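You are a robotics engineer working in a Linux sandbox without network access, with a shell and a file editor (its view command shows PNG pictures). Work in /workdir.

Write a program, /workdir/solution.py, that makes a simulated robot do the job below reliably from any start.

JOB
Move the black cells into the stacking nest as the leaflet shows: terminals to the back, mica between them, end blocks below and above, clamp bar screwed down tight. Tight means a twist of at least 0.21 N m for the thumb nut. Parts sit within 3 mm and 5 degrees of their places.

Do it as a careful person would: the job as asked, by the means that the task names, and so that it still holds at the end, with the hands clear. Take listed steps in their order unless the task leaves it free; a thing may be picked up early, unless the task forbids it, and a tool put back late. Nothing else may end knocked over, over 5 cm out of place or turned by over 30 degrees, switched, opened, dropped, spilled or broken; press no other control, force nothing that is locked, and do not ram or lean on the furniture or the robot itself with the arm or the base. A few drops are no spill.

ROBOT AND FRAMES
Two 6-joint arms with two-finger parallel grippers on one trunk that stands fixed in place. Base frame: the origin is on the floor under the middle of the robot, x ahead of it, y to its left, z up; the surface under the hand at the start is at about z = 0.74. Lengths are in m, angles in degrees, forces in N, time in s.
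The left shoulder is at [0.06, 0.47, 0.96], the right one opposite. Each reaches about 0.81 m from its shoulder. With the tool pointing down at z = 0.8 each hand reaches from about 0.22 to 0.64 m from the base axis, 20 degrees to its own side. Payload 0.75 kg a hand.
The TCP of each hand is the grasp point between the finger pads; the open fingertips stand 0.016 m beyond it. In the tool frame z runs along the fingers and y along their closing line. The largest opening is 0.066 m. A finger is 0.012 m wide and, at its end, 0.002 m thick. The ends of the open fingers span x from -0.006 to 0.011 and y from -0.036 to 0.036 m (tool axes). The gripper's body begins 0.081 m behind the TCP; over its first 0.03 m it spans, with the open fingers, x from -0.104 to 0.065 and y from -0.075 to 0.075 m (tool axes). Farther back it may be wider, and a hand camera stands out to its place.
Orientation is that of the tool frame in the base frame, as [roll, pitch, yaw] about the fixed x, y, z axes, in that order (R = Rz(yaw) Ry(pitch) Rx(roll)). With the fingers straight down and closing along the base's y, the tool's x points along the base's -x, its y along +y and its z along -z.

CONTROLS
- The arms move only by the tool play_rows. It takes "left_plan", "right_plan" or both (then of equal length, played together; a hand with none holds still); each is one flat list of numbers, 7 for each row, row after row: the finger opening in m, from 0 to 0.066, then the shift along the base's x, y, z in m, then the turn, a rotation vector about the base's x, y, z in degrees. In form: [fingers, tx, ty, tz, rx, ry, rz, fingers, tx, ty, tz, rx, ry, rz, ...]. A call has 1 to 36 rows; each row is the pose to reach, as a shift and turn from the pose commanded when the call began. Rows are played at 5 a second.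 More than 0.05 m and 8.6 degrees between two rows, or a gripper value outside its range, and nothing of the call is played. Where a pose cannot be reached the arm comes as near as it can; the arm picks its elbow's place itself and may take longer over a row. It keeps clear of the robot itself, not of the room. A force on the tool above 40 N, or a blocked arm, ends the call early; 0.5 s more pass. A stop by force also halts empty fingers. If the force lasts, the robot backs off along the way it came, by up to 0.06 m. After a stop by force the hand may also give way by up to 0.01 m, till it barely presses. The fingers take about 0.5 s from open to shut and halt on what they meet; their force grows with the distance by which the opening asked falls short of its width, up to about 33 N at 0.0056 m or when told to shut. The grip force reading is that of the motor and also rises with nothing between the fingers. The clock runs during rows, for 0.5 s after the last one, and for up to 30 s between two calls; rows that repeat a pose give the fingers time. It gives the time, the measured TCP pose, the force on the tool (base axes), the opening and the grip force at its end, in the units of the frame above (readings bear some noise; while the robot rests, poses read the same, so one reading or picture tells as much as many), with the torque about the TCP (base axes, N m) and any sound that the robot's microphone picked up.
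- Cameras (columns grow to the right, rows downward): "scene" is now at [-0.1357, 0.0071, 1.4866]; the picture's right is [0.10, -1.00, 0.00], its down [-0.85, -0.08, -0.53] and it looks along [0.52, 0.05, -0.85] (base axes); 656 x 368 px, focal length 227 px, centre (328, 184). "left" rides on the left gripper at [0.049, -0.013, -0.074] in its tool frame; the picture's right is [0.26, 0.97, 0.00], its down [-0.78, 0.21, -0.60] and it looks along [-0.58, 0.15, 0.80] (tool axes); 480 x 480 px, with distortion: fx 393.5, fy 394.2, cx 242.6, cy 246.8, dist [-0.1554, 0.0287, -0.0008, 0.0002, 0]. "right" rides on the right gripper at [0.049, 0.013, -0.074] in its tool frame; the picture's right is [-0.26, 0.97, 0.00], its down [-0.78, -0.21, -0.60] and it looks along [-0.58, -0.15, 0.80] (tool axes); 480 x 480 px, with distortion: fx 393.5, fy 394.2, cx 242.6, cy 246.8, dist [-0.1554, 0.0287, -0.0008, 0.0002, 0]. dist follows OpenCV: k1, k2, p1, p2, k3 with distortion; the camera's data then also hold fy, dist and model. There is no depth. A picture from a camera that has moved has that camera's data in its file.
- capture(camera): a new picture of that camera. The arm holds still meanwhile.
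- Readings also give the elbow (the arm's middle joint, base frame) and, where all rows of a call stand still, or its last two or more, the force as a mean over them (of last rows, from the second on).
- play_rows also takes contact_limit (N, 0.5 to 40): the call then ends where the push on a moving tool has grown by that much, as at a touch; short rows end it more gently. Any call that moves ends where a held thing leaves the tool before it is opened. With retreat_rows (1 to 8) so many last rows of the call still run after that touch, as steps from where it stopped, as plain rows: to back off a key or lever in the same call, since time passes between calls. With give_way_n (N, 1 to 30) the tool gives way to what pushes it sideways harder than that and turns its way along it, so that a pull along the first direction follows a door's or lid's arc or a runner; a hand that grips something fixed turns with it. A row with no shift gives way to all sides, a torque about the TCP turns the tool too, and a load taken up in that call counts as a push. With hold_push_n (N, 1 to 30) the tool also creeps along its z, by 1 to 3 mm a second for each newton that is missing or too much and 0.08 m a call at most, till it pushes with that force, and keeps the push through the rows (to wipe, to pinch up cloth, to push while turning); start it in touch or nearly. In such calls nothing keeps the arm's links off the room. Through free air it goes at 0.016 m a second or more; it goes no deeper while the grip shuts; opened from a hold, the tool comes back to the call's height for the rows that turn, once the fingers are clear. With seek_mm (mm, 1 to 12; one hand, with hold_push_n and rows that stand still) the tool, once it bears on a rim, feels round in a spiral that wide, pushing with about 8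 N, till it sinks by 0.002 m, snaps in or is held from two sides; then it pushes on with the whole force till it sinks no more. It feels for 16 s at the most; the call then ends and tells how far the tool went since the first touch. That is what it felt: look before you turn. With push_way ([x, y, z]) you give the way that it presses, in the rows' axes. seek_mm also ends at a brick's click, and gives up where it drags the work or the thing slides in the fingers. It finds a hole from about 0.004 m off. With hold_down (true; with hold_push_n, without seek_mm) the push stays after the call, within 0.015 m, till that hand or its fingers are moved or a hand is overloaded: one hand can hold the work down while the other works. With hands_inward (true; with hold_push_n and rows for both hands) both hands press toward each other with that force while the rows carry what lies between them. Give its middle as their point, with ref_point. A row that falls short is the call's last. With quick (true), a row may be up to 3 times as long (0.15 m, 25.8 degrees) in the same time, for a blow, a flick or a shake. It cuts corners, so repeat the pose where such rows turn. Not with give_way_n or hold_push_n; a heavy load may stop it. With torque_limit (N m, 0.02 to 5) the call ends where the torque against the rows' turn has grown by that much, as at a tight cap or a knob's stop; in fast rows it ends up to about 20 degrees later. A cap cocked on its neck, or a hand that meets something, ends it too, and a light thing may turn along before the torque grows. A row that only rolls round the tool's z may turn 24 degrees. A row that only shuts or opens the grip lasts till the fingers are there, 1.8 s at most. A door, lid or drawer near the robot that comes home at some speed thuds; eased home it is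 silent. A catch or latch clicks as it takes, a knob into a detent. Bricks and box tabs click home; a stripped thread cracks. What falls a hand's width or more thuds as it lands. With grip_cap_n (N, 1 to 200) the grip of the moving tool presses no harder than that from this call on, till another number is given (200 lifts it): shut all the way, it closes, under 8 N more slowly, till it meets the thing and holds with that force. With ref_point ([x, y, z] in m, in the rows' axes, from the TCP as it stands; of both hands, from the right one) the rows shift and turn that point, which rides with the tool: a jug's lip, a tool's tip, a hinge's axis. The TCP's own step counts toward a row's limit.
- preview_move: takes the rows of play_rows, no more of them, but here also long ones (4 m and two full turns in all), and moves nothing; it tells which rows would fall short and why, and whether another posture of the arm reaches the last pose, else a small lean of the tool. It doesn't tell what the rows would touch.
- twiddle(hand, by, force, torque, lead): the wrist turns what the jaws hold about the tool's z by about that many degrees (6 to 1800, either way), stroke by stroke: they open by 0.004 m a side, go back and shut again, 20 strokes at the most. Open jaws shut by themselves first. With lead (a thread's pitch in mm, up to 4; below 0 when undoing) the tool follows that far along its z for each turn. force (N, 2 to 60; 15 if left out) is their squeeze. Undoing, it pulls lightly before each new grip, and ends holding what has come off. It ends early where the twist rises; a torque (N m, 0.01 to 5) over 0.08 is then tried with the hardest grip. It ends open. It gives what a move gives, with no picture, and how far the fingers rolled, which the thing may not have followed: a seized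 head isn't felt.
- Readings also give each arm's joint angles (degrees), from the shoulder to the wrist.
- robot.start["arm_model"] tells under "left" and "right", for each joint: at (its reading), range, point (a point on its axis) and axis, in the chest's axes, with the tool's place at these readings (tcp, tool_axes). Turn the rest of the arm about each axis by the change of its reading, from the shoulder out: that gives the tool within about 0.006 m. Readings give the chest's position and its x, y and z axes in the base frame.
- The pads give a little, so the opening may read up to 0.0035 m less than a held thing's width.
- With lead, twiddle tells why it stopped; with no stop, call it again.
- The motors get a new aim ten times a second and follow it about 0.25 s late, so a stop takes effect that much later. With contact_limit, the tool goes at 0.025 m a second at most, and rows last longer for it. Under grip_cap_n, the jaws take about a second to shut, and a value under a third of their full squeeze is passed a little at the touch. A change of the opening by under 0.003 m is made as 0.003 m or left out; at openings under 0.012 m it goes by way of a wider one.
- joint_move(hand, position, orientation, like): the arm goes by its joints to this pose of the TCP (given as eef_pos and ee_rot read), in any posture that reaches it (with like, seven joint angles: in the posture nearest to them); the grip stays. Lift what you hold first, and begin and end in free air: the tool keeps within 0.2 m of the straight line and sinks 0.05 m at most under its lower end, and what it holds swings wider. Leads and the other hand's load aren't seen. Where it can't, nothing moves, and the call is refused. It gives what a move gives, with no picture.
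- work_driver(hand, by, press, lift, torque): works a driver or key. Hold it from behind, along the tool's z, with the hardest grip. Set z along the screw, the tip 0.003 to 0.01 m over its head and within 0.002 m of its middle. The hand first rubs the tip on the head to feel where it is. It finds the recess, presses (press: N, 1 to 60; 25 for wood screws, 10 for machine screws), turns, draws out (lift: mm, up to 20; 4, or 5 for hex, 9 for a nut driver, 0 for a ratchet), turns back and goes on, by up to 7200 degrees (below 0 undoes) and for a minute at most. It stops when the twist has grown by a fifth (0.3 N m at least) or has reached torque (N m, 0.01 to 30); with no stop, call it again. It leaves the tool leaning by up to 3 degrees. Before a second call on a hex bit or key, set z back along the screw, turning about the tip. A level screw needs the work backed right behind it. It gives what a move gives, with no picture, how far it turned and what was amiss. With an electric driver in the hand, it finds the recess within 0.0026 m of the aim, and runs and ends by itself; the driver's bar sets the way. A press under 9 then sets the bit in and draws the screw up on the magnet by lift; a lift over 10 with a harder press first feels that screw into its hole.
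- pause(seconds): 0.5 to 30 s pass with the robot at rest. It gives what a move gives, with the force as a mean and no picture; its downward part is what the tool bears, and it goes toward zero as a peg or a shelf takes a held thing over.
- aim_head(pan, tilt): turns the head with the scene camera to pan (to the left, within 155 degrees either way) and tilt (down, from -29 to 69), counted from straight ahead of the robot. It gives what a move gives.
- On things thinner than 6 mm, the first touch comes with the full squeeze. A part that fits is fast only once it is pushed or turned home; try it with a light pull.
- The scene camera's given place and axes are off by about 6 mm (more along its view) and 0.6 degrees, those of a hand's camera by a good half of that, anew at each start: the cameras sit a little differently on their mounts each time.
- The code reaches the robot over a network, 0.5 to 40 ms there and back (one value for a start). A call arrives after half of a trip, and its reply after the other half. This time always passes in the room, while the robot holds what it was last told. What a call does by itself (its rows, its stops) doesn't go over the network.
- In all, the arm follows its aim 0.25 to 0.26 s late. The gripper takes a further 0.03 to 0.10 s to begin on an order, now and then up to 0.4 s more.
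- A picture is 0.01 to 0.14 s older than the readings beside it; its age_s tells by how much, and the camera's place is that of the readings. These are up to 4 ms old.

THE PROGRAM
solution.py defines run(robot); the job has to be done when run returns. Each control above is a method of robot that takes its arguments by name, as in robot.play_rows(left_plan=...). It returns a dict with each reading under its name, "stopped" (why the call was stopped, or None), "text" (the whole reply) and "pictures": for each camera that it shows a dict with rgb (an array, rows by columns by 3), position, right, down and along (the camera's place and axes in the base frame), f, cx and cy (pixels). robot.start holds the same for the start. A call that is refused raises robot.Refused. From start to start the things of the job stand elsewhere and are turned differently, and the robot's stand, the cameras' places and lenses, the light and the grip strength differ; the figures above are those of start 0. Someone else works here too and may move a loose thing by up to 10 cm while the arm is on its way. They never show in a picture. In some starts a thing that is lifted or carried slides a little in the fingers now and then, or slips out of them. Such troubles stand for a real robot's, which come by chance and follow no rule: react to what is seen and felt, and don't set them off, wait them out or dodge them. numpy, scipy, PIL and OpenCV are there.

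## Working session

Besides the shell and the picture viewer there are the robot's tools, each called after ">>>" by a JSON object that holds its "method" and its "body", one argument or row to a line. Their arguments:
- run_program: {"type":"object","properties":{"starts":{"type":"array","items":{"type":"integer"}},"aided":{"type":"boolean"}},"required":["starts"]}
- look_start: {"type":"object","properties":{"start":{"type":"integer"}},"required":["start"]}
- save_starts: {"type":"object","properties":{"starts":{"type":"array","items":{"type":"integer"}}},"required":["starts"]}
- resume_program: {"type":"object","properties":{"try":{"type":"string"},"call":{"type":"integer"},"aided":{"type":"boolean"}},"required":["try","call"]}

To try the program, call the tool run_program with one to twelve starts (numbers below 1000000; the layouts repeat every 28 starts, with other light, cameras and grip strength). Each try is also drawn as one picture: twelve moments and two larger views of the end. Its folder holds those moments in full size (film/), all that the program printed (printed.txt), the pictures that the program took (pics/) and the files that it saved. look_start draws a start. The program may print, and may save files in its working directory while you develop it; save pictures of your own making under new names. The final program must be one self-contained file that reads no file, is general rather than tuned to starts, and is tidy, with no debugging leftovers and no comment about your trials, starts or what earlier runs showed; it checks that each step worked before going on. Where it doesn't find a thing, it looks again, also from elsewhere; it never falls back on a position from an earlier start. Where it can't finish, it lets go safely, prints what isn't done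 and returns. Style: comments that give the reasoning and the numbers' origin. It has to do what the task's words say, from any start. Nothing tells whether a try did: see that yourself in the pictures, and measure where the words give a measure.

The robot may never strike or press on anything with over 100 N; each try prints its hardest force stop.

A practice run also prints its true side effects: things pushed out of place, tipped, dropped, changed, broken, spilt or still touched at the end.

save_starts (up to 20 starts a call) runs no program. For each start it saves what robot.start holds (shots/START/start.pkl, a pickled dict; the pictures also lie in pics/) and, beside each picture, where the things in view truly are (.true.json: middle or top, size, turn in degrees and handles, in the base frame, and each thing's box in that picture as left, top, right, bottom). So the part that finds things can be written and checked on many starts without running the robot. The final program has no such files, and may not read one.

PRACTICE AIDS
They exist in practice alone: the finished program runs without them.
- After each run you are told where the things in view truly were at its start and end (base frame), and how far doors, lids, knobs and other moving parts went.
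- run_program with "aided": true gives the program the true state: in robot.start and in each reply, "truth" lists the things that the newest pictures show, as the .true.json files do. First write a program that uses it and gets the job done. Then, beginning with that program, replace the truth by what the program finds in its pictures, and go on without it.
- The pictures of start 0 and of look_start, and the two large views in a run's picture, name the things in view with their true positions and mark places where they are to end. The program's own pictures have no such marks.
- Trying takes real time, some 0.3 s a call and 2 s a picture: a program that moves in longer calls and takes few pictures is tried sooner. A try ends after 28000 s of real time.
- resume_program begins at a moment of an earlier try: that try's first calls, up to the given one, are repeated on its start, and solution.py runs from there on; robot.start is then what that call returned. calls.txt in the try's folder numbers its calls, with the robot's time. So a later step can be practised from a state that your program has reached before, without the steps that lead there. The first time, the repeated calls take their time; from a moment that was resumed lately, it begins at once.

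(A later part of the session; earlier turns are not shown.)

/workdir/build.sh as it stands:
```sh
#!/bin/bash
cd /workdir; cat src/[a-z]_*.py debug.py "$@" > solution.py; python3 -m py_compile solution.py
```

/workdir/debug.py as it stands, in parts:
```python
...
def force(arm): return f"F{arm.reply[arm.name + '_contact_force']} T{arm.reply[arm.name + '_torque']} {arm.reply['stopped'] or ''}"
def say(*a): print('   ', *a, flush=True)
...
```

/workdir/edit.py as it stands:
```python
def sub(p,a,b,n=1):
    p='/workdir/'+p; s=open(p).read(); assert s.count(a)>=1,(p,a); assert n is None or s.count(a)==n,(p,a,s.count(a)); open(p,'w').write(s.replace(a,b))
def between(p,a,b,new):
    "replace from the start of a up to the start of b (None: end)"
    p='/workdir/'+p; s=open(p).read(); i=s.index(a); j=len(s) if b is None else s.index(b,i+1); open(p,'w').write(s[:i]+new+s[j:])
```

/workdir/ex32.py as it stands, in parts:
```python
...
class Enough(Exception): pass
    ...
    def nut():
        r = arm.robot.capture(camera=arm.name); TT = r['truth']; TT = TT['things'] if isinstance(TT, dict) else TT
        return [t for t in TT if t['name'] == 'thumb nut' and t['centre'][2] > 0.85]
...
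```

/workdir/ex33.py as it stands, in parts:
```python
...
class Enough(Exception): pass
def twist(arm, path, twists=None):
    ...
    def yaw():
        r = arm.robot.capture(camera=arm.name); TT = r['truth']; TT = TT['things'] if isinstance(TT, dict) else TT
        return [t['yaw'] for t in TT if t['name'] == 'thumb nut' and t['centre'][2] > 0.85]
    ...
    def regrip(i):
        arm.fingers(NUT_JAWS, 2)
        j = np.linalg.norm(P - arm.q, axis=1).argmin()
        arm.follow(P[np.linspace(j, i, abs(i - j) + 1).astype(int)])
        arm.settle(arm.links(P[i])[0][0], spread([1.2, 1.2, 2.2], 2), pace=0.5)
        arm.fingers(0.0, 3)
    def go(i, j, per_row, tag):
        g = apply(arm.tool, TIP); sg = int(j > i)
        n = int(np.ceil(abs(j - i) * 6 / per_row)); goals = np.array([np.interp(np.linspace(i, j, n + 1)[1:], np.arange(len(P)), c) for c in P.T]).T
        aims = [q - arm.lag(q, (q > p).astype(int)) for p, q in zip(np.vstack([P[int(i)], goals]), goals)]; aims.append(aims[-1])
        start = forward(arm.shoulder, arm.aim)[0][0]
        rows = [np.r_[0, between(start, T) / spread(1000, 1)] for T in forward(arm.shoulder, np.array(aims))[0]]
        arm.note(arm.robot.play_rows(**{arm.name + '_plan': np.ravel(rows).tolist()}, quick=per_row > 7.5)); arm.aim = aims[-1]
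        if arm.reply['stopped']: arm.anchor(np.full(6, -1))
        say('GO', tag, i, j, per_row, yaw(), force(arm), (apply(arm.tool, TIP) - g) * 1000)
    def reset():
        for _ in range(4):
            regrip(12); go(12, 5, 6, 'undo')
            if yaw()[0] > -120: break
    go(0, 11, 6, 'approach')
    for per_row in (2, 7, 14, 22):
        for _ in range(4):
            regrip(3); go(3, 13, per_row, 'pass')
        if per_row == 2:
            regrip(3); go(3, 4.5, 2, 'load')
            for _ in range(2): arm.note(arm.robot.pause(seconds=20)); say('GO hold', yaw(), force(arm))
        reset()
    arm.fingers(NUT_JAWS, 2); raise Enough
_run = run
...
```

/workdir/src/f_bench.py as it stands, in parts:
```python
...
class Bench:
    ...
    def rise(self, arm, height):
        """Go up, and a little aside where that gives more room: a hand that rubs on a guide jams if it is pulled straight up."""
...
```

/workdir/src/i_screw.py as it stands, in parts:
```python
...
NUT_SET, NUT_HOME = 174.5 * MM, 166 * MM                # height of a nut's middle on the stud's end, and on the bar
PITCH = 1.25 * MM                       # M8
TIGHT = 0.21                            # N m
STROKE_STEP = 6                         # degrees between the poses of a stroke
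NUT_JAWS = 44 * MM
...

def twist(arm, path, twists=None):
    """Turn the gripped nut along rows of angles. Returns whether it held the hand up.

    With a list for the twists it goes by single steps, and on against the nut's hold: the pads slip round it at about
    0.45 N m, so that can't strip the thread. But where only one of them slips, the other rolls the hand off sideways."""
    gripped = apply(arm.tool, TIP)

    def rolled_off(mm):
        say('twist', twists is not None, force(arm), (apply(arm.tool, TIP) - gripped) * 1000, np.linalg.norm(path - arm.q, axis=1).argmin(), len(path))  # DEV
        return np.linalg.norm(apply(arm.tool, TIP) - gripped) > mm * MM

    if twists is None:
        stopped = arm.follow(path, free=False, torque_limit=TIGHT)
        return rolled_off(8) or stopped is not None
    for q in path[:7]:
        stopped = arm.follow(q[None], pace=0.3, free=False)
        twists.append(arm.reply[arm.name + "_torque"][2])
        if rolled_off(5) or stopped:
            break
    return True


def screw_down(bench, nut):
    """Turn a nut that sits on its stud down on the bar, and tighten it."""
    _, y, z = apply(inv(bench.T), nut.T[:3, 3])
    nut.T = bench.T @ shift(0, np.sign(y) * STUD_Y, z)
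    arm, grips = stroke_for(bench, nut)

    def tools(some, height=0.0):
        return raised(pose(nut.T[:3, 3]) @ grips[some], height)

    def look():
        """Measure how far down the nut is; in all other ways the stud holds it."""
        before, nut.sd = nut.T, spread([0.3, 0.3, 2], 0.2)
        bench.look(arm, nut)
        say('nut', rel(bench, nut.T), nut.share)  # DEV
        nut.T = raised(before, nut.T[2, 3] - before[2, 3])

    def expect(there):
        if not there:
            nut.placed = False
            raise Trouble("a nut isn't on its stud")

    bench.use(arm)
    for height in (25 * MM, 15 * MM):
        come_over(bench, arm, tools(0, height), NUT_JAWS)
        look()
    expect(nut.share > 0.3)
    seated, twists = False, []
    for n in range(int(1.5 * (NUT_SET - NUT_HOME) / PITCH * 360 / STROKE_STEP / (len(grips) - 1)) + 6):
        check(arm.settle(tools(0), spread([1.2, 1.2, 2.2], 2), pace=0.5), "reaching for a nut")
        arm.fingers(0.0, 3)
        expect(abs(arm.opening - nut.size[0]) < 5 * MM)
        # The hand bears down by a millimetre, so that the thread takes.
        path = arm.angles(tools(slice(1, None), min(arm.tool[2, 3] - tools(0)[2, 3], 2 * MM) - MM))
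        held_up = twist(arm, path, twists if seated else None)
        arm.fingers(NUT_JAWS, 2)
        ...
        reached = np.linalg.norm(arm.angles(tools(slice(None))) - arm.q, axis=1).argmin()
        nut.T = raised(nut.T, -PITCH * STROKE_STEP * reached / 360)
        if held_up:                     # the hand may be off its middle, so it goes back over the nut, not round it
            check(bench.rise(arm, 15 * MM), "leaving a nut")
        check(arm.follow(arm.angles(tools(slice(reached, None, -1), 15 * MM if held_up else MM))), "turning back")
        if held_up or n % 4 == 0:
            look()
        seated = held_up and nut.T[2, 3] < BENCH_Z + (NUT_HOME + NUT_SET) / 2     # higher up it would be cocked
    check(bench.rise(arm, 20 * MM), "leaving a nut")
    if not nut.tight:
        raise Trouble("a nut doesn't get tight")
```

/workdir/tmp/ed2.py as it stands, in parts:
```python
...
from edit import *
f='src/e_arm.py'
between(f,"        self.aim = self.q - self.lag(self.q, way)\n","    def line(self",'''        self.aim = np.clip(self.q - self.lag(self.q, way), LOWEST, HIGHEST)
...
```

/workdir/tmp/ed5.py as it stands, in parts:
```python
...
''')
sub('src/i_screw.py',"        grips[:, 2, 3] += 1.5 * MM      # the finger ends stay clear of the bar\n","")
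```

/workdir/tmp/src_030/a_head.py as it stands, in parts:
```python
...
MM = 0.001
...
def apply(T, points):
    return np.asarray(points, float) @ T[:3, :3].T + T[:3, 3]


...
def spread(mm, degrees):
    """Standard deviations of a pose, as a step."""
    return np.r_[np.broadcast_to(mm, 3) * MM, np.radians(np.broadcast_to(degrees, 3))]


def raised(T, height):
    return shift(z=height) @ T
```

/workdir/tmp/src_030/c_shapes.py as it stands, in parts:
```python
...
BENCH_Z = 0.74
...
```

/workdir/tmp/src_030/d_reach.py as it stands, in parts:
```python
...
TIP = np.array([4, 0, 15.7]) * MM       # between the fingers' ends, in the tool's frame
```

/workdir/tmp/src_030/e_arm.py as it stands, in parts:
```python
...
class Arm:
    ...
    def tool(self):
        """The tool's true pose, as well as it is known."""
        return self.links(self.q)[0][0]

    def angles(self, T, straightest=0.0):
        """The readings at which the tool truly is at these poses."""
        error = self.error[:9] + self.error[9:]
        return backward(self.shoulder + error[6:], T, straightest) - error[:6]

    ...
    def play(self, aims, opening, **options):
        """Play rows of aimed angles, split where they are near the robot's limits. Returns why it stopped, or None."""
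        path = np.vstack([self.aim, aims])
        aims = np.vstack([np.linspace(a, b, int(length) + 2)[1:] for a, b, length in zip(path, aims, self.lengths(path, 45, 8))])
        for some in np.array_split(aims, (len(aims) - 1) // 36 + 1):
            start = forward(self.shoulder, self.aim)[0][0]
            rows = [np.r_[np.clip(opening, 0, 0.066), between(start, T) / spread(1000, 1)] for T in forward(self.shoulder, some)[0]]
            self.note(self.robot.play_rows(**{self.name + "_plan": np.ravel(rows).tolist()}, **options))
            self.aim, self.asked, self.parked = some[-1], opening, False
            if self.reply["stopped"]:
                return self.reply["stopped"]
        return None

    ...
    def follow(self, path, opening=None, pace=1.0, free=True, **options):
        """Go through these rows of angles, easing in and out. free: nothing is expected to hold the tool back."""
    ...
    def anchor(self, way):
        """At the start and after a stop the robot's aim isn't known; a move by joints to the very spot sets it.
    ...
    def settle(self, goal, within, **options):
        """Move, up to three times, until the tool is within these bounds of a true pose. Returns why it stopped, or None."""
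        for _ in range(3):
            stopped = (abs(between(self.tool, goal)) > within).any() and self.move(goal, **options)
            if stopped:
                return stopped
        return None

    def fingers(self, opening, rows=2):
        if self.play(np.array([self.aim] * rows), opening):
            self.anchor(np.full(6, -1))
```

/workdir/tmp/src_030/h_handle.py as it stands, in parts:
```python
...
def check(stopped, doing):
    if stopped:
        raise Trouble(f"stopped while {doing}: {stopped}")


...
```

>>> {"method": "resume_program", "body": {
  "try": "030_start57",
  "call": 473,
  "aided": true
}}

```text
start 57: the program ran to its end; ended at 1679 s after 233 calls; force stops 0; side effects: none; picture: runs/035_start57/film.png
truly, at the start (base frame, m): end block middle [0.377, -0.215, 0.756], turned -94.0 degrees; black cell middle [0.435, 0.207, 0.763], turned -90.0 degrees; mica strip middle [0.382, -0.388, 0.751], turned -87.0 degrees; black cell middle [0.521, 0.207, 0.763], turned 90.0 degrees; mica strip middle [0.478, -0.215, 0.751], turned -92.0 degrees; black cell middle [0.615, 0.207, 0.763], turned -90.0 degrees; mica strip middle [0.465, -0.385, 0.751], turned -98.0 degrees; black cell middle [0.435, 0.38, 0.763], turned -90.0 degrees; mica strip middle [0.559, -0.217, 0.751], turned -88.0 degrees; black cell middle [0.525, 0.38, 0.763], turned -90.0 degrees; mica strip middle [0.593, -0.387, 0.751], turned -98.0 degrees; black cell middle [0.611, 0.38, 0.763], turned 90.0 degrees; end block middle [0.637, -0.216, 0.756], turned -90.0 degrees; clamp bar middle [0.423, 0.0, 0.746], turned -90.0 degrees; thumb nut middle [0.367, -0.039, 0.749], turned 15.0 degrees; thumb nut middle [0.355, 0.158, 0.749],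 turned 130.0 degrees
truly, at the end (base frame, m): end block middle [0.53, 0.0, 0.768], turned -90.0 degrees; black cell middle [0.532, 0.0, 0.781], turned -90.0 degrees; black cell middle [0.532, 0.0, 0.848], turned -90.0 degrees; mica strip middle [0.529, 0.001, 0.806], turned -90.0 degrees; black cell middle [0.532, -0.001, 0.831], turned -90.0 degrees; black cell middle [0.532, -0.001, 0.798], turned -90.0 degrees; mica strip middle [0.529, 0.0, 0.823], turned -90.0 degrees; black cell middle [0.532, 0.0, 0.814], turned -90.0 degrees; mica strip middle [0.529, 0.0, 0.857], turned -90.0 degrees; black cell middle [0.532, -0.001, 0.865], turned -90.0 degrees; end block middle [0.529, -0.001, 0.878], turned -90.0 degrees; clamp bar middle [0.53, -0.001, 0.891], turned -90.0 degrees; thumb nut middle [0.367, -0.039, 0.749], turned 15.0 degrees; thumb nut middle [0.53, 0.097, 0.906], turned -104.0 degrees; stack leaflet middle [0.793, 0.043, 0.873], turned -90.0 degrees; blue cell middle [0.445, -0.71, 0.797], turned 90.0 degrees
4.4, -3.1, -0.3] T[0.13, 0.1, 0.02]  [ 0.5 -0.1 -1.1]
    GO pass 3 13 2 [-137.0] F[-5.5, 2.7, 0.4] T[0.0, -0.12, 0.19]  [-0.6  0.7 -1.2]
    GO pass 3 13 2 [-140.0] F[-9.8, 6.5, 3.1] T[0.09, -0.09, 0.35]  [-3.4  2.3 -0.9]
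    GO pass 3 13 2 [-141.0] F[-8.7, 5.5, 0.1] T[0.02, -0.07, 0.28]  [-3.   2.8 -1. ]
    GO pass 3 13 2 [-141.0] F[-5.4, 2.7, 0.2] T[0.03, -0.14, 0.28]  [-0.7  1.1 -1.4]
    GO load 3 4.5 2 [-141.0] F[5.0, -7.3, -0.9] T[0.19, 0.06, 0.21]  [ 0.1  0.2 -0. ]
    GO hold [-141.0] F[7.9, -6.6, -6.7] T[0.08, 0.02, -0.01] 
    GO hold [-141.0] F[5.0, -5.4, -7.8] T[0.06, 0.01, -0.09] 
    GO undo 12 5 6 [-130.0] F[-13.9, 10.5, 5.3] T[-0.14, 0.09, -0.19]  [-5.3 -0.9  0.9]
    GO undo 12 5 6 [-104.0] F[-6.3, 5.0, 0.8] T[-0.22, -0.05, -0.08]  [ 0.1 -0.8  0.9]
    GO pass 3 13 7 [-139.0] F[-13.4, 9.9, 3.1] T[0.19, -0.11, 0.36]  [-1.6  2.3 -1.1]
    GO pass 3 13 7 [-139.0] F[-12.7, 8.6, 2.8] T[0.12, -0.16, 0.32]  [-3.2  2.6 -0.9]
    GO pass 3 13 7 [-140.0] F[-11.2, 8.3, 4.2] T[0.15, -0.17, 0.35]  [-2.8  2.8 -0.7]
    GO pass 3 13 7 [-140.0] F[-10.7, 6.9, 0.1] T[0.06, -0.1, 0.21]  [-3.1  3.3 -0.8]
    GO undo 12 5 6 [-130.0] F[-13.5, 11.4, 4.6] T[-0.11, 0.08, -0.17]  [-5.7 -0.5  1. ]
    GO undo 12 5 6 [-105.0] F[-5.9, 5.2, 0.6] T[-0.17, 0.11, -0.1]  [ 0.2 -0.7  1.2]
    GO pass 3 13 14 [-142.0] F[-10.9, 7.3, 2.2] T[0.2, -0.24, 0.35]  [-1.9  1.8 -0.7]
    GO pass 3 13 14 [-142.0] F[-11.9, 10.1, 3.8] T[0.18, -0.24, 0.36]  [-1.7  2.2 -0.9]
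    GO pass 3 13 14 [-142.0] F[-9.4, 6.8, 2.7] T[0.16, -0.2, 0.31]  [-2.4  2.2 -1.1]
    GO pass 3 13 14 [-142.0] F[-10.4, 6.5, 2.6] T[0.14, -0.21, 0.32]  [-1.8  2.7 -1.2]
    GO undo 12 5 6 [-142.0] F[-1.3, 2.4, 0.5] T[0.02, -0.01, -0.33]  [0.7 0.1 1.1]
    GO undo 12 5 6 [-130.0] F[-15.5, 12.8, 5.5] T[-0.12, 0.02, -0.22]  [-5.3 -1.4  0.9]
    GO undo 12 5 6 [-105.0] F[-6.0, 5.0, 1.6] T[-0.02, 0.11, -0.07]  [ 0.3 -1.6  0.9]
    GO pass 3 13 22 [-137.0] F[-4.0, 2.4, -1.4] T[0.06, -0.01, 0.09]  [-2.6  3.2 -0.6]
    GO pass 3 13 22 [-139.0] F[-6.2, 5.6, -1.0] T[0.2, 0.0, 0.04]  [-3.4  4.5 -0.4]
    GO pass 3 13 22 [-140.0] F[-1.9, 1.2, -5.9] T[0.11, 0.02, 0.01]  [-3.2  4.3 -0.2]
    GO pass 3 13 22 [-143.0] F[-3.9, 3.5, -3.7] T[0.11, 0.01, 0.09]  [-4.   3.9 -0.4]
    GO undo 12 5 6 [-142.0] F[-9.6, 9.0, 3.0] T[-0.01, 0.06, -0.24]  [-2.3 -0.8  0.8]
    GO undo 12 5 6 [-131.0] F[-15.1, 13.6, 7.1] T[-0.08, 0.04, -0.17]  [-5.8 -0.7  0.9]
    GO undo 12 5 6 [-104.0] F[-5.6, 5.3, 0.0] T[-0.04, 0.12, -0.03]  [-0.5 -1.1  0.7]
```

```bash
cd /workdir && python3 - <<'E'
s=open('ex33.py').read()
s=s.replace("def go(i, j, per_row, tag):","def go(i, j, per_row, tag, **kw):").replace("quick=per_row > 7.5))","quick=per_row > 7.5, **kw))")
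s=s.replace("        if arm.reply['stopped']: arm.anchor(np.full(6, -1))\n        say('GO', tag, i, j, per_row, yaw(), force(arm),","        f = force(arm)[:70]\n        if arm.reply['stopped']: arm.anchor(np.full(6, -1))\n        say('GO', tag, i, j, per_row, kw, yaw(), f,")
a=s.index("    for per_row in (2, 7"); b=s.index("    arm.fingers(NUT_JAWS, 2); raise")
s=s[:a]+'''    for i0 in (1, 9):
        for L in (0.03, 0.06, 0.09, 0.12, 0.15, 0.18, 0.21, 0.24, 0.27, 0.31):
            regrip(i0); go(i0, i0 + 5.5, 1, 'limit', torque_limit=L)
        if i0 == 1: reset()
'''+s[b:]
open('ex34.py','w').write(s)
E
./build.sh ex34.py
```

```text
(no output)
```

>>> {"method": "resume_program", "body": {
  "try": "030_start57",
  "call": 473,
  "aided": true
}}

```text
start 57: the program ran to its end; ended at 1584 s after 214 calls; force stops 0; side effects: none; picture: runs/036_start57/film.png
truly, at the start (base frame, m): end block middle [0.377, -0.215, 0.756], turned -94.0 degrees; black cell middle [0.435, 0.207, 0.763], turned -90.0 degrees; mica strip middle [0.382, -0.388, 0.751], turned -87.0 degrees; black cell middle [0.521, 0.207, 0.763], turned 90.0 degrees; mica strip middle [0.478, -0.215, 0.751], turned -92.0 degrees; black cell middle [0.615, 0.207, 0.763], turned -90.0 degrees; mica strip middle [0.465, -0.385, 0.751], turned -98.0 degrees; black cell middle [0.435, 0.38, 0.763], turned -90.0 degrees; mica strip middle [0.559, -0.217, 0.751], turned -88.0 degrees; black cell middle [0.525, 0.38, 0.763], turned -90.0 degrees; mica strip middle [0.593, -0.387, 0.751], turned -98.0 degrees; black cell middle [0.611, 0.38, 0.763], turned 90.0 degrees; end block middle [0.637, -0.216, 0.756], turned -90.0 degrees; clamp bar middle [0.423, 0.0,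 0.746], turned -90.0 degrees; thumb nut middle [0.367, -0.039, 0.749], turned 15.0 degrees; thumb nut middle [0.355, 0.158, 0.749], turned 130.0 degrees
truly, at the end (base frame, m): end block middle [0.53, 0.0, 0.768], turned -90.0 degrees; black cell middle [0.532, 0.0, 0.781], turned -90.0 degrees; black cell middle [0.532, 0.0, 0.848], turned -90.0 degrees; mica strip middle [0.529, 0.001, 0.806], turned -90.0 degrees; black cell middle [0.532, -0.001, 0.831], turned -90.0 degrees; mica strip middle [0.53, 0.0, 0.84], turned -90.0 degrees; black cell middle [0.532, -0.001, 0.798], turned -90.0 degrees; mica strip middle [0.529, 0.0, 0.823], turned -90.0 degrees; black cell middle [0.532, 0.0, 0.814], turned -90.0 degrees; mica strip middle [0.529, 0.0, 0.857], turned -90.0 degrees; black cell middle [0.532, -0.001, 0.865], turned -90.0 degrees; end block middle [0.529, -0.001, 0.878], turned -90.0 degrees; clamp bar middle [0.53, -0.001, 0.891], turned -90.0 degrees; thumb nut middle [0.367, -0.039, 0.749], turned 15.0 degrees; thumb nut middle [0.53, 0.097, 0.906], turned -135.0 degrees; stack leaflet middle [0.793, 0.043, 0.873], turned -90.0 degrees
-0.3, 0.7, -0.1] T[0.07, -0.02, -0.06] stopped in row 13 (left hand) [ 0.1 -0.  -0.2]
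    GO limit 1 6.5 1 {'torque_limit': 0.15} [-125.0] F[-0.2, 0.4, -0.8] T[-0.09, -0.1, -0.09] stopped in row 13 (left hand) [-0.9  0.  -0.1]
    GO limit 1 6.5 1 {'torque_limit': 0.18} [-126.0] F[-1.4, 0.3, -0.5] T[-0.04, -0.07, -0.07] stopped in row 15 (left hand [-1.2  0.2  0. ]
    GO limit 1 6.5 1 {'torque_limit': 0.21} [-127.0] F[0.3, 2.3, -2.3] T[-0.15, -0.19, -0.22] stopped in row 17 (left hand) [-1.7 -0.5  0.1]
    GO limit 1 6.5 1 {'torque_limit': 0.24} [-128.0] F[0.5, 1.7, 0.2] T[0.07, -0.11, -0.02] stopped in row 17 (left hand):  [-0.6 -0.3  0.2]
    GO limit 1 6.5 1 {'torque_limit': 0.27} [-129.0] F[0.2, 1.3, -1.6] T[-0.09, -0.2, -0.19] stopped in row 18 (left hand): [-1.1 -0.2  0.1]
    GO limit 1 6.5 1 {'torque_limit': 0.31} [-133.0] F[-0.3, -2.2, -0.3] T[0.14, 0.07, 0.3]  [-3.  -0.1 -0.2]
    GO undo 12 5 6 {} [-132.0] F[-4.5, 4.9, 1.7] T[-0.18, 0.03, -0.14]  [ 4.1 -2.   0.7]
    GO undo 12 5 6 {} [-106.0] F[-6.4, 6.5, 0.0] T[-0.06, -0.15, -0.09]  [ 0.6 -0.8  0.7]
    GO limit 9 14.5 1 {'torque_limit': 0.03} [-108.0] F[-0.5, -0.2, -0.7] T[0.09, -0.12, 0.02] stopped in row 4 (left hand): [-0.   0.1 -0. ]
    GO limit 9 14.5 1 {'torque_limit': 0.06} [-109.0] F[1.8, -1.2, -4.3] T[-0.1, -0.09, -0.1] stopped in row 3 (left hand):  [-0.2  0.1  0. ]
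    GO limit 9 14.5 1 {'torque_limit': 0.09} [-112.0] F[-0.8, 0.3, -0.2] T[-0.09, -0.07, -0.11] stopped in row 4 (left hand) [-0.   0.1 -0. ]
    GO limit 9 14.5 1 {'torque_limit': 0.12} [-117.0] F[1.6, -1.1, -4.1] T[-0.08, -0.01, -0.12] stopped in row 7 (left hand) [-0.2  0.  -0. ]
    GO limit 9 14.5 1 {'torque_limit': 0.15} [-120.0] F[-1.2, 0.9, -0.1] T[0.06, -0.16, 0.06] stopped in row 5 (left hand):  [-0.1  0.2 -0. ]
    GO limit 9 14.5 1 {'torque_limit': 0.18} [-124.0] F[1.0, -0.1, -2.2] T[-0.12, -0.08, -0.13] stopped in row 6 (left hand) [-0.2  0.   0. ]
    GO limit 9 14.5 1 {'torque_limit': 0.21} [-132.0] F[-0.4, 0.5, -0.6] T[0.06, -0.2, 0.08] stopped in row 10 (left hand):  [-0.2  0.2 -0.2]
    GO limit 9 14.5 1 {'torque_limit': 0.24} [-134.0] F[-1.4, 2.1, 1.6] T[-0.07, -0.14, -0.03] stopped in row 12 (left hand) [-1.5  0.9 -0.2]
    GO limit 9 14.5 1 {'torque_limit': 0.27} [-134.0] F[-1.2, 1.5, 0.7] T[0.12, -0.31, 0.15] stopped in row 11 (left hand):  [-1.5  0.7  0.2]
    GO limit 9 14.5 1 {'torque_limit': 0.31} [-135.0] F[-3.3, 2.0, 0.2] T[-0.08, -0.04, -0.02] stopped in row 14 (left hand) [-0.6  0.4 -0.3]
```

```bash
cd /workdir; grep "GO" runs/036_start57/printed.txt | head -7 | cut -c1-150
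```

```text
    GO approach 0 11 6 {} [-108.0] F[7.7, -5.8, -1.8] T[0.07, 0.16, -0.02]  [ 0.6 -0.6 -1. ]
    GO limit 1 6.5 1 {'torque_limit': 0.03} [-112.0] F[-0.5, 2.7, -2.4] T[0.08, -0.07, -0.03] stopped in row 3 (left hand): [ 0.  0. -0.]
    GO limit 1 6.5 1 {'torque_limit': 0.06} [-115.0] F[-1.7, 2.6, -3.4] T[-0.07, -0.23, -0.12] stopped in row 5 (left hand) [-0.  -0.1 -0. ]
    GO limit 1 6.5 1 {'torque_limit': 0.09} [-115.0] F[-1.9, 5.1, -2.2] T[-0.12, -0.2, -0.16] stopped in row 3 (left hand): [-0.  -0.  -0.1]
    GO limit 1 6.5 1 {'torque_limit': 0.12} [-125.0] F[-0.3, 0.7, -0.1] T[0.07, -0.02, -0.06] stopped in row 13 (left hand) [ 0.1 -0.  -0.2]
    GO limit 1 6.5 1 {'torque_limit': 0.15} [-125.0] F[-0.2, 0.4, -0.8] T[-0.09, -0.1, -0.09] stopped in row 13 (left hand) [-0.9  0.  -0.1]
    GO limit 1 6.5 1 {'torque_limit': 0.18} [-126.0] F[-1.4, 0.3, -0.5] T[-0.04, -0.07, -0.07] stopped in row 15 (left hand [-1.2  0.2  0. ]
```

```bash
cd /workdir && python3 - <<'E'
from edit import *
between('src/i_screw.py','def twist(arm, path, twists=None):','def screw_down','')
between('src/i_screw.py','    seated, twists = False, []','    check(bench.rise(arm, 20 * MM), "leaving a nut")','''    firm, twists = 0, []                # how many strokes of the final tightening are left, and what they have read
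    for n in range(int(1.5 * (NUT_SET - NUT_HOME) / PITCH * 360 / STROKE_STEP / (len(grips) - 1)) + 12):
        check(arm.settle(tools(0), spread([1.2, 1.2, 2.2], 2), pace=0.5), "reaching for a nut")
        arm.fingers(0.0, 3)
        expect(abs(arm.opening - nut.size[0]) < 5 * MM)
        # The hand bears down by a millimetre, so that the thread takes.
        gripped, path = apply(arm.tool, TIP), arm.angles(tools(slice(1, None), min(arm.tool[2, 3] - tools(0)[2, 3], 2 * MM) - MM))
        if not firm:
            stopped = arm.follow(path, free=False, torque_limit=TIGHT + 0.04)
        elif firm > 1:
            # The pads slip round the nut at 0.3 to 0.5 N m, so this can't strip the thread. Brisk strokes get the most out of them.
            stopped = arm.follow(path[:10], pace=2, free=False, quick=True)
        else:                           # by single steps over one of the nut's twelve corners, to read the twist that it holds
            for q in path[:7]:
                check(arm.follow(q[None], pace=0.3, free=False), "tightening a nut")
                twists.append(arm.reply[arm.name + "_torque"][2])
            stopped, nut.tight = None, sorted(twists)[-2] > TIGHT + WRIST_FRICTION
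            say('twists', twists)  # DEV
        # On a nut that has come home one pad may slip and the other roll the hand off sideways.
        held_up = stopped or np.linalg.norm(apply(arm.tool, TIP) - gripped) > 7 * MM
        reached = np.linalg.norm(arm.angles(tools(slice(None))) - arm.q, axis=1).argmin()
        say('stroke', n, firm, force(arm)[:80], (apply(arm.tool, TIP) - gripped) * 1000, reached, len(path))  # DEV
        arm.fingers(NUT_JAWS, 2)
        if nut.tight:
            break
        nut.T = raised(nut.T, -PITCH * STROKE_STEP * reached / 360 * (not firm))
        if held_up:
            check(bench.rise(arm, 15 * MM), "leaving a nut")
        check(arm.follow(arm.angles(tools(slice(reached, None, -1), 15 * MM if held_up else MM))), "turning back")
        if held_up or n % 4 == 0:
            look()
        if firm:
            firm -= 1
        elif held_up and nut.T[2, 3] < BENCH_Z + (NUT_HOME + NUT_SET) / 2:     # higher up it would be cocked
            firm = 5
''')
sub('src/i_screw.py','''TIGHT = 0.21                            # N m
''','''TIGHT, WRIST_FRICTION = 0.21, 0.07       # N m; the second is what a turn in free air reads
''')
sub('src/e_arm.py','''zip(path, aims, self.lengths(path, 45, 8))])''','''zip(path, aims, lengths)])''')
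sub('src/e_arm.py','''        path = np.vstack([self.aim, aims])
''','''        path = np.vstack([self.aim, aims])
        lengths = self.lengths(path, 45, 8) / (3 if options.get("quick") else 1)
''')
E
sed -i 's/TIGHT, WRIST_FRICTION = 0.21, 0.07       #/TIGHT, WRIST_FRICTION = 0.21, 0.07      #/' src/i_screw.py; sed -n 28,100p src/i_screw.py; ./build.sh
```

```text
def screw_down(bench, nut):
    """Turn a nut that sits on its stud down on the bar, and tighten it."""
    _, y, z = apply(inv(bench.T), nut.T[:3, 3])
    nut.T = bench.T @ shift(0, np.sign(y) * STUD_Y, z)
    arm, grips = stroke_for(bench, nut)

    def tools(some, height=0.0):
        return raised(pose(nut.T[:3, 3]) @ grips[some], height)

    def look():
        """Measure how far down the nut is; in all other ways the stud holds it."""
        before, nut.sd = nut.T, spread([0.3, 0.3, 2], 0.2)
        bench.look(arm, nut)
        say('nut', rel(bench, nut.T), nut.share)  # DEV
        nut.T = raised(before, nut.T[2, 3] - before[2, 3])

    def expect(there):
        if not there:
            nut.placed = False
            raise Trouble("a nut isn't on its stud")

    bench.use(arm)
    for height in (25 * MM, 15 * MM):
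        come_over(bench, arm, tools(0, height), NUT_JAWS)
        look()
    expect(nut.share > 0.3)
    firm, twists = 0, []                # how many strokes of the final tightening are left, and what they have read
    for n in range(int(1.5 * (NUT_SET - NUT_HOME) / PITCH * 360 / STROKE_STEP / (len(grips) - 1)) + 12):
        check(arm.settle(tools(0), spread([1.2, 1.2, 2.2], 2), pace=0.5), "reaching for a nut")
        arm.fingers(0.0, 3)
        expect(abs(arm.opening - nut.size[0]) < 5 * MM)
        # The hand bears down by a millimetre, so that the thread takes.
        gripped, path = apply(arm.tool, TIP), arm.angles(tools(slice(1, None), min(arm.tool[2, 3] - tools(0)[2, 3], 2 * MM) - MM))
        if not firm:
            stopped = arm.follow(path, free=False, torque_limit=TIGHT + 0.04)
        elif firm > 1:
            # The pads slip round the nut at 0.3 to 0.5 N m, so this can't strip the thread. Brisk strokes get the most out of them.
            stopped = arm.follow(path[:10], pace=2, free=False, quick=True)
        else:                           # by single steps over one of the nut's twelve corners, to read the twist that it holds
            for q in path[:7]:
                check(arm.follow(q[None], pace=0.3, free=False), "tightening a nut")
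                twists.append(arm.reply[arm.name + "_torque"][2])
            stopped, nut.tight = None, sorted(twists)[-2] > TIGHT + WRIST_FRICTION
            say('twists', twists)  # DEV
        # On a nut that has come home one pad may slip and the other roll the hand off sideways.
        held_up = stopped or np.linalg.norm(apply(arm.tool, TIP) - gripped) > 7 * MM
        reached = np.linalg.norm(arm.angles(tools(slice(None))) - arm.q, axis=1).argmin()
        say('stroke', n, firm, force(arm)[:80], (apply(arm.tool, TIP) - gripped) * 1000, reached, len(path))  # DEV
        arm.fingers(NUT_JAWS, 2)
        if nut.tight:
            break
        nut.T = raised(nut.T, -PITCH * STROKE_STEP * reached / 360 * (not firm))
        if held_up:
            check(bench.rise(arm, 15 * MM), "leaving a nut")
        check(arm.follow(arm.angles(tools(slice(reached, None, -1), 15 * MM if held_up else MM))), "turning back")
        if held_up or n % 4 == 0:
            look()
        if firm:
            firm -= 1
        elif held_up and nut.T[2, 3] < BENCH_Z + (NUT_HOME + NUT_SET) / 2:     # higher up it would be cocked
            firm = 5
    check(bench.rise(arm, 20 * MM), "leaving a nut")
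    if not nut.tight:
        raise Trouble("a nut doesn't get tight")
```

```bash
cd /workdir && ls && wc -l src/*.py && cat build.sh && cat src/i_screw.py
```

```text
__pycache__
an10.py
an11.py
an24.py
an3.py
an4.py
an5.py
an6.py
an7.py
an8.py
an9.py
build.sh
debug.py
dev.py
e1.py
edit.py
ex10.py
ex11.py
ex12.py
ex2.py
ex20.py
ex21.py
ex22.py
ex23.py
ex24.py
ex25.py
ex3.py
ex30.py
ex31.py
ex32.py
ex33.py
ex34.py
ex4.py
ex5.py
ex6.py
ex7.py
ex8.py
ex9.py
ex_base.py
exlib.py
fingfit.py
geo.py
geofit.py
geofit2.py
geofit3.py
gripfit.py
kin.py
lf.py
lg.py
mont.py
pics
pl1.py
pl2.py
pl3.py
pl4.py
runs
shots
solution.py
src
st1.py
start0
stop6.py
sv1.py
sv2.py
sv3.py
sv4.py
t1.py
t2.py
t3.py
t4.py
t5.py
t6.py
t7.py
t8.py
tmp
zz.py
   79 src/a_head.py
  329 src/b_vision.py
   60 src/c_shapes.py
  148 src/d_reach.py
  167 src/e_arm.py
  204 src/f_bench.py
  202 src/g_find.py
  229 src/g_plan.py
  170 src/h_handle.py
   93 src/i_screw.py
  125 src/j_job.py
 1806 total
#!/bin/bash
cd /workdir; cat src/[a-z]_*.py debug.py "$@" > solution.py; python3 -m py_compile solution.py


# ---------------------------------------------------------------------------
# Screwing a nut down: stroke by stroke, the hand turning about the stud.
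# ---------------------------------------------------------------------------
NUT_SET, NUT_HOME = 174.5 * MM, 166 * MM                # height of a nut's middle on the stud's end, and on the bar
PITCH = 1.25 * MM                       # M8
TIGHT, WRIST_FRICTION = 0.21, 0.07      # N m; the second is what a turn in free air reads
STROKE_STEP = 6                         # degrees between the poses of a stroke
NUT_JAWS = 44 * MM


def stroke_for(bench, nut):
    """The arm and its grips along the longest clockwise stroke, of half a turn at most, that it can make with ease."""
    best = (-np.inf, None, None)
    for arm, lean in itertools.product(bench.arms, range(-45, 46, 3)):
        grips = make_grips("nut", [0], [lean], [0], skews=range(540, 0, -STROKE_STEP))[0]
        tools = pose(nut.T[:3, 3]) @ grips
        cost = np.maximum(*(strain(bench, arm, raised(tools, h), bench.obstacles(nut), NUT_JAWS) for h in (0, 15 * MM)))
        for count in range(7, 32, 4):
            worst = np.lib.stride_tricks.sliding_window_view(cost, count).max(1)
            merit, first = np.log(count) - worst.min() - 0.01 * abs(lean), worst.argmin()
            if merit > best[0]:
                best = (merit, arm, grips[first:first + count])
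    if best[1] is None:
        raise Trouble("a nut on its stud is out of reach")
    return best[1:]


def screw_down(bench, nut):
    """Turn a nut that sits on its stud down on the bar, and tighten it."""
    _, y, z = apply(inv(bench.T), nut.T[:3, 3])
    nut.T = bench.T @ shift(0, np.sign(y) * STUD_Y, z)
    arm, grips = stroke_for(bench, nut)

    def tools(some, height=0.0):
        return raised(pose(nut.T[:3, 3]) @ grips[some], height)

    def look():
        """Measure how far down the nut is; in all other ways the stud holds it."""
        before, nut.sd = nut.T, spread([0.3, 0.3, 2], 0.2)
        bench.look(arm, nut)
        say('nut', rel(bench, nut.T), nut.share)  # DEV
        nut.T = raised(before, nut.T[2, 3] - before[2, 3])

    def expect(there):
        if not there:
            nut.placed = False
            raise Trouble("a nut isn't on its stud")

    bench.use(arm)
    for height in (25 * MM, 15 * MM):
        come_over(bench, arm, tools(0, height), NUT_JAWS)
        look()
    expect(nut.share > 0.3)
    firm, twists = 0, []                # how many strokes of the final tightening are left, and what they have read
    for n in range(int(1.5 * (NUT_SET - NUT_HOME) / PITCH * 360 / STROKE_STEP / (len(grips) - 1)) + 12):
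        check(arm.settle(tools(0), spread([1.2, 1.2, 2.2], 2), pace=0.5), "reaching for a nut")
        arm.fingers(0.0, 3)
        expect(abs(arm.opening - nut.size[0]) < 5 * MM)
        # The hand bears down by a millimetre, so that the thread takes.
        gripped, path = apply(arm.tool, TIP), arm.angles(tools(slice(1, None), min(arm.tool[2, 3] - tools(0)[2, 3], 2 * MM) - MM))
        if not firm:
            stopped = arm.follow(path, free=False, torque_limit=TIGHT + 0.04)
        elif firm > 1:
            # The pads slip round the nut at 0.3 to 0.5 N m, so this can't strip the thread. Brisk strokes get the most out of them.
            stopped = arm.follow(path[:10], pace=2, free=False, quick=True)
        else:                           # by single steps over one of the nut's twelve corners, to read the twist that it holds
            for q in path[:7]:
                check(arm.follow(q[None], pace=0.3, free=False), "tightening a nut")
                twists.append(arm.reply[arm.name + "_torque"][2])
            stopped, nut.tight = None, sorted(twists)[-2] > TIGHT + WRIST_FRICTION
            say('twists', twists)  # DEV
        # On a nut that has come home one pad may slip and the other roll the hand off sideways.
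        held_up = stopped or np.linalg.norm(apply(arm.tool, TIP) - gripped) > 7 * MM
        reached = np.linalg.norm(arm.angles(tools(slice(None))) - arm.q, axis=1).argmin()
        say('stroke', n, firm, force(arm)[:80], (apply(arm.tool, TIP) - gripped) * 1000, reached, len(path))  # DEV
        arm.fingers(NUT_JAWS, 2)
        if nut.tight:
            break
        nut.T = raised(nut.T, -PITCH * STROKE_STEP * reached / 360 * (not firm))
        if held_up:
            check(bench.rise(arm, 15 * MM), "leaving a nut")
        check(arm.follow(arm.angles(tools(slice(reached, None, -1), 15 * MM if held_up else MM))), "turning back")
        if held_up or n % 4 == 0:
            look()
        if firm:
            firm -= 1
        elif held_up and nut.T[2, 3] < BENCH_Z + (NUT_HOME + NUT_SET) / 2:     # higher up it would be cocked
            firm = 5
    check(bench.rise(arm, 20 * MM), "leaving a nut")
    if not nut.tight:
        raise Trouble("a nut doesn't get tight")
```

```bash
cd /workdir && ./build.sh && rm -rf tmp/src_037 && cp -r src tmp/src_037 && cat debug.py
```

```text
# ---- development aids (not part of the final program) ----
import pickle, time, os
np.set_printoptions(linewidth=200, suppress=True, precision=1)
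LOG, SHOTS, RESUME, VERBOSE = [], [], None, False
def STOP(B): return max(a.reply['t'] for a in B.arms) > 2600
KIND = {'black cell': 'cell', 'mica strip': 'mica', 'end block': 'block', 'clamp bar': 'bar', 'thumb nut': 'nut'}
def truthpose(t):
    T = pose(t['centre']) @ turn('z', t['yaw'] + 90)
    if t['name'] == 'black cell': T = T @ shift(x=-0.002)
    if t['name'] == 'mica strip': T[2, 3] += 0.0005
    return T
def overlay(v, sc=1.0, gamma=0.7):
    im = (255 * (np.clip(v.picture.rgb[:, :, ::-1], 0, 255) / 255) ** gamma).astype(np.uint8)
    im = cv2.resize(im, None, fx=sc, fy=sc, interpolation=cv2.INTER_CUBIC)
    m = v.outlines(step=5.0)
    if len(m['uv']):
        tg, sure = v.find_edges(m, 3); ok = (np.linalg.norm(tg - m['uv'], axis=1) < 1.5) & (sure > 0.15)
        for p, o in zip((m['uv'] + .5) * sc - .5, ok): cv2.circle(im, (int(p[0] * 16), int(p[1] * 16)), 14, (255, 0, 0) if o else (255, 0, 255), -1, cv2.LINE_AA, 4)
    return np.ascontiguousarray(im[::-1, ::-1]) if v.picture.size[0] == v.picture.size[1] else im
def u(step): return step / spread(1, 1)
def rel(B, T): return u(between(np.eye(4), inv(B.T) @ T))[:3].tolist().__class__(np.r_[(inv(B.T) @ T)[:3, 3] * 1000, Rotation.from_matrix((inv(B.T) @ T)[:3, :3]).as_euler('xyz', degrees=True)].round(1).tolist())
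def describe(T, tool):
    G = inv(T) @ tool; a = Rotation.from_matrix(G[:3, :3] @ np.array([[0, 1, 0], [1, 0, 0], [0, 0, -1.]])).as_euler('xyz', degrees=True); tip = apply(G, TIP) * 1000
    return f'lean{-a[0]:.1f} tilt{a[1]:.1f} yaw{a[2]:.1f} x{tip[0]:.1f} al{tip[1]:.1f} d{tip[2]:.1f}'
def force(arm): return f"F{arm.reply[arm.name + '_contact_force']} T{arm.reply[arm.name + '_torque']} {arm.reply['stopped'] or ''}"
def say(*a): print('   ', *a, flush=True)
def debug_view(bench, arm, view, f):
    n = len(SHOTS); SHOTS.append(dict(arm=arm and arm.name, tool=view.tool, expected=view.expected, mount=view.mount, doubt=view.doubt, calls=getattr(bench.robot, 'calls', 0),
                                      things=[(t.T, t.expected, t.sd, t.rides, t.seen, t.matched) for t in view.things]))
    fx = view.things[-1]
    print(f"  look{n} c{getattr(bench.robot, 'calls', 0)} {arm.name if arm else 'scene'} fix {fx.matched}/{fx.seen} d={u(between(view.expected, view.tool))}", *([f"| {f.matched}/{f.seen} d={u(between(f.expected, f.T))}"] if f else []))
    if os.getcwd() == '/workdir': return
    im = overlay(view); cv2.putText(im, str(n), (5, 25), 0, 0.8, (0, 0, 255), 2)
    cv2.imwrite(f'v{n:03d}.jpg', im, [cv2.IMWRITE_JPEG_QUALITY, 85])
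def dump():
    pickle.dump((LOG, SHOTS, BEFORE), open('log.pkl', 'wb'))
class Counting:
    def __init__(s, robot): s.robot, s.calls, s.start, s.Refused = robot, 0, robot.start, robot.Refused; s.truth = []
    def __getattr__(s, name):
        if name.startswith('__'): raise AttributeError(name)
        def call(**kw):
            s.calls += 1; r = getattr(s.robot, name)(**kw); s.last = r
            if name == 'capture' and 'truth' in r:
                TT = r['truth']; TT = TT['things'] if isinstance(TT, dict) else TT
                s.truth = [t for t in s.truth if t['centre'] not in [o['centre'] for o in TT]] + TT
            if 'sound' in r or 'heard' in r: print('  SOUND', r.get('sound'), r.get('heard'))
            return r
        return call
def state(B):
    strip = lambda o: {k: v for k, v in vars(o).items() if k not in ('robot', 'reply', 'held')}
    return pickle.dumps(dict(T=B.T, back=(B.backdrop.T, B.backdrop.half), calls=B.robot.calls, arms=[strip(a) for a in B.arms], held=[B.parts.index(a.held) if a.held else None for a in B.arms], parts=[vars(p) for p in B.parts]))
BEFORE = []
def debug_before(B, arm, focus, unsure, calibrate): BEFORE.append((len(SHOTS), state(B), B.arms.index(arm), focus and B.parts.index(focus), unsure, calibrate))
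def checkpoint(B, tag):
    c = B.robot.calls
    open(f'ck{c}.pkl', 'wb').write(state(B)); dump()
    print(f'CHECKPOINT {tag} call {c} t={B.arms[0].reply.get("t")},{B.arms[1].reply.get("t")} cpu={time.process_time():.0f}', flush=True)
def restore(robot, path):
    d = pickle.loads(open(path, 'rb').read() if isinstance(path, str) else path); B = Bench.__new__(Bench); B.robot = robot; B.T = d['T']; B.backdrop = Boxes(*d['back']); robot.calls = d['calls']; robot.last = robot.start
    B.parts, B.arms = [], []
    for v in d['parts']: p = Part.__new__(Part); vars(p).update(v); B.parts.append(p)
    for v, h in zip(d['arms'], d['held']):
        a = Arm.__new__(Arm); vars(a).update(v); a.robot = robot; a.held = None if h is None else B.parts[h]; B.arms.append(a)
        if a.name + '_eef_pos' in robot.start: a.note(robot.start)
    return B
def setup(robot):
    B = Bench(robot); TT = robot.start['truth']; TT = TT['things'] if isinstance(TT, dict) else TT
    c = np.array([t['centre'] for t in TT if t['name'] == 'black cell']).mean(0)
    B.T = shift(round(c[0] + 0.007, 2), round(c[1] - 0.2935, 2), 0.74)
    B.parts = [Part(KIND[t['name']], truthpose(t), ROUGHLY) for t in TT]
    for p, t in zip(B.parts, TT):
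        if t['tilt'] > 1: p.T = B.resting(p, p.T)
    return B
```

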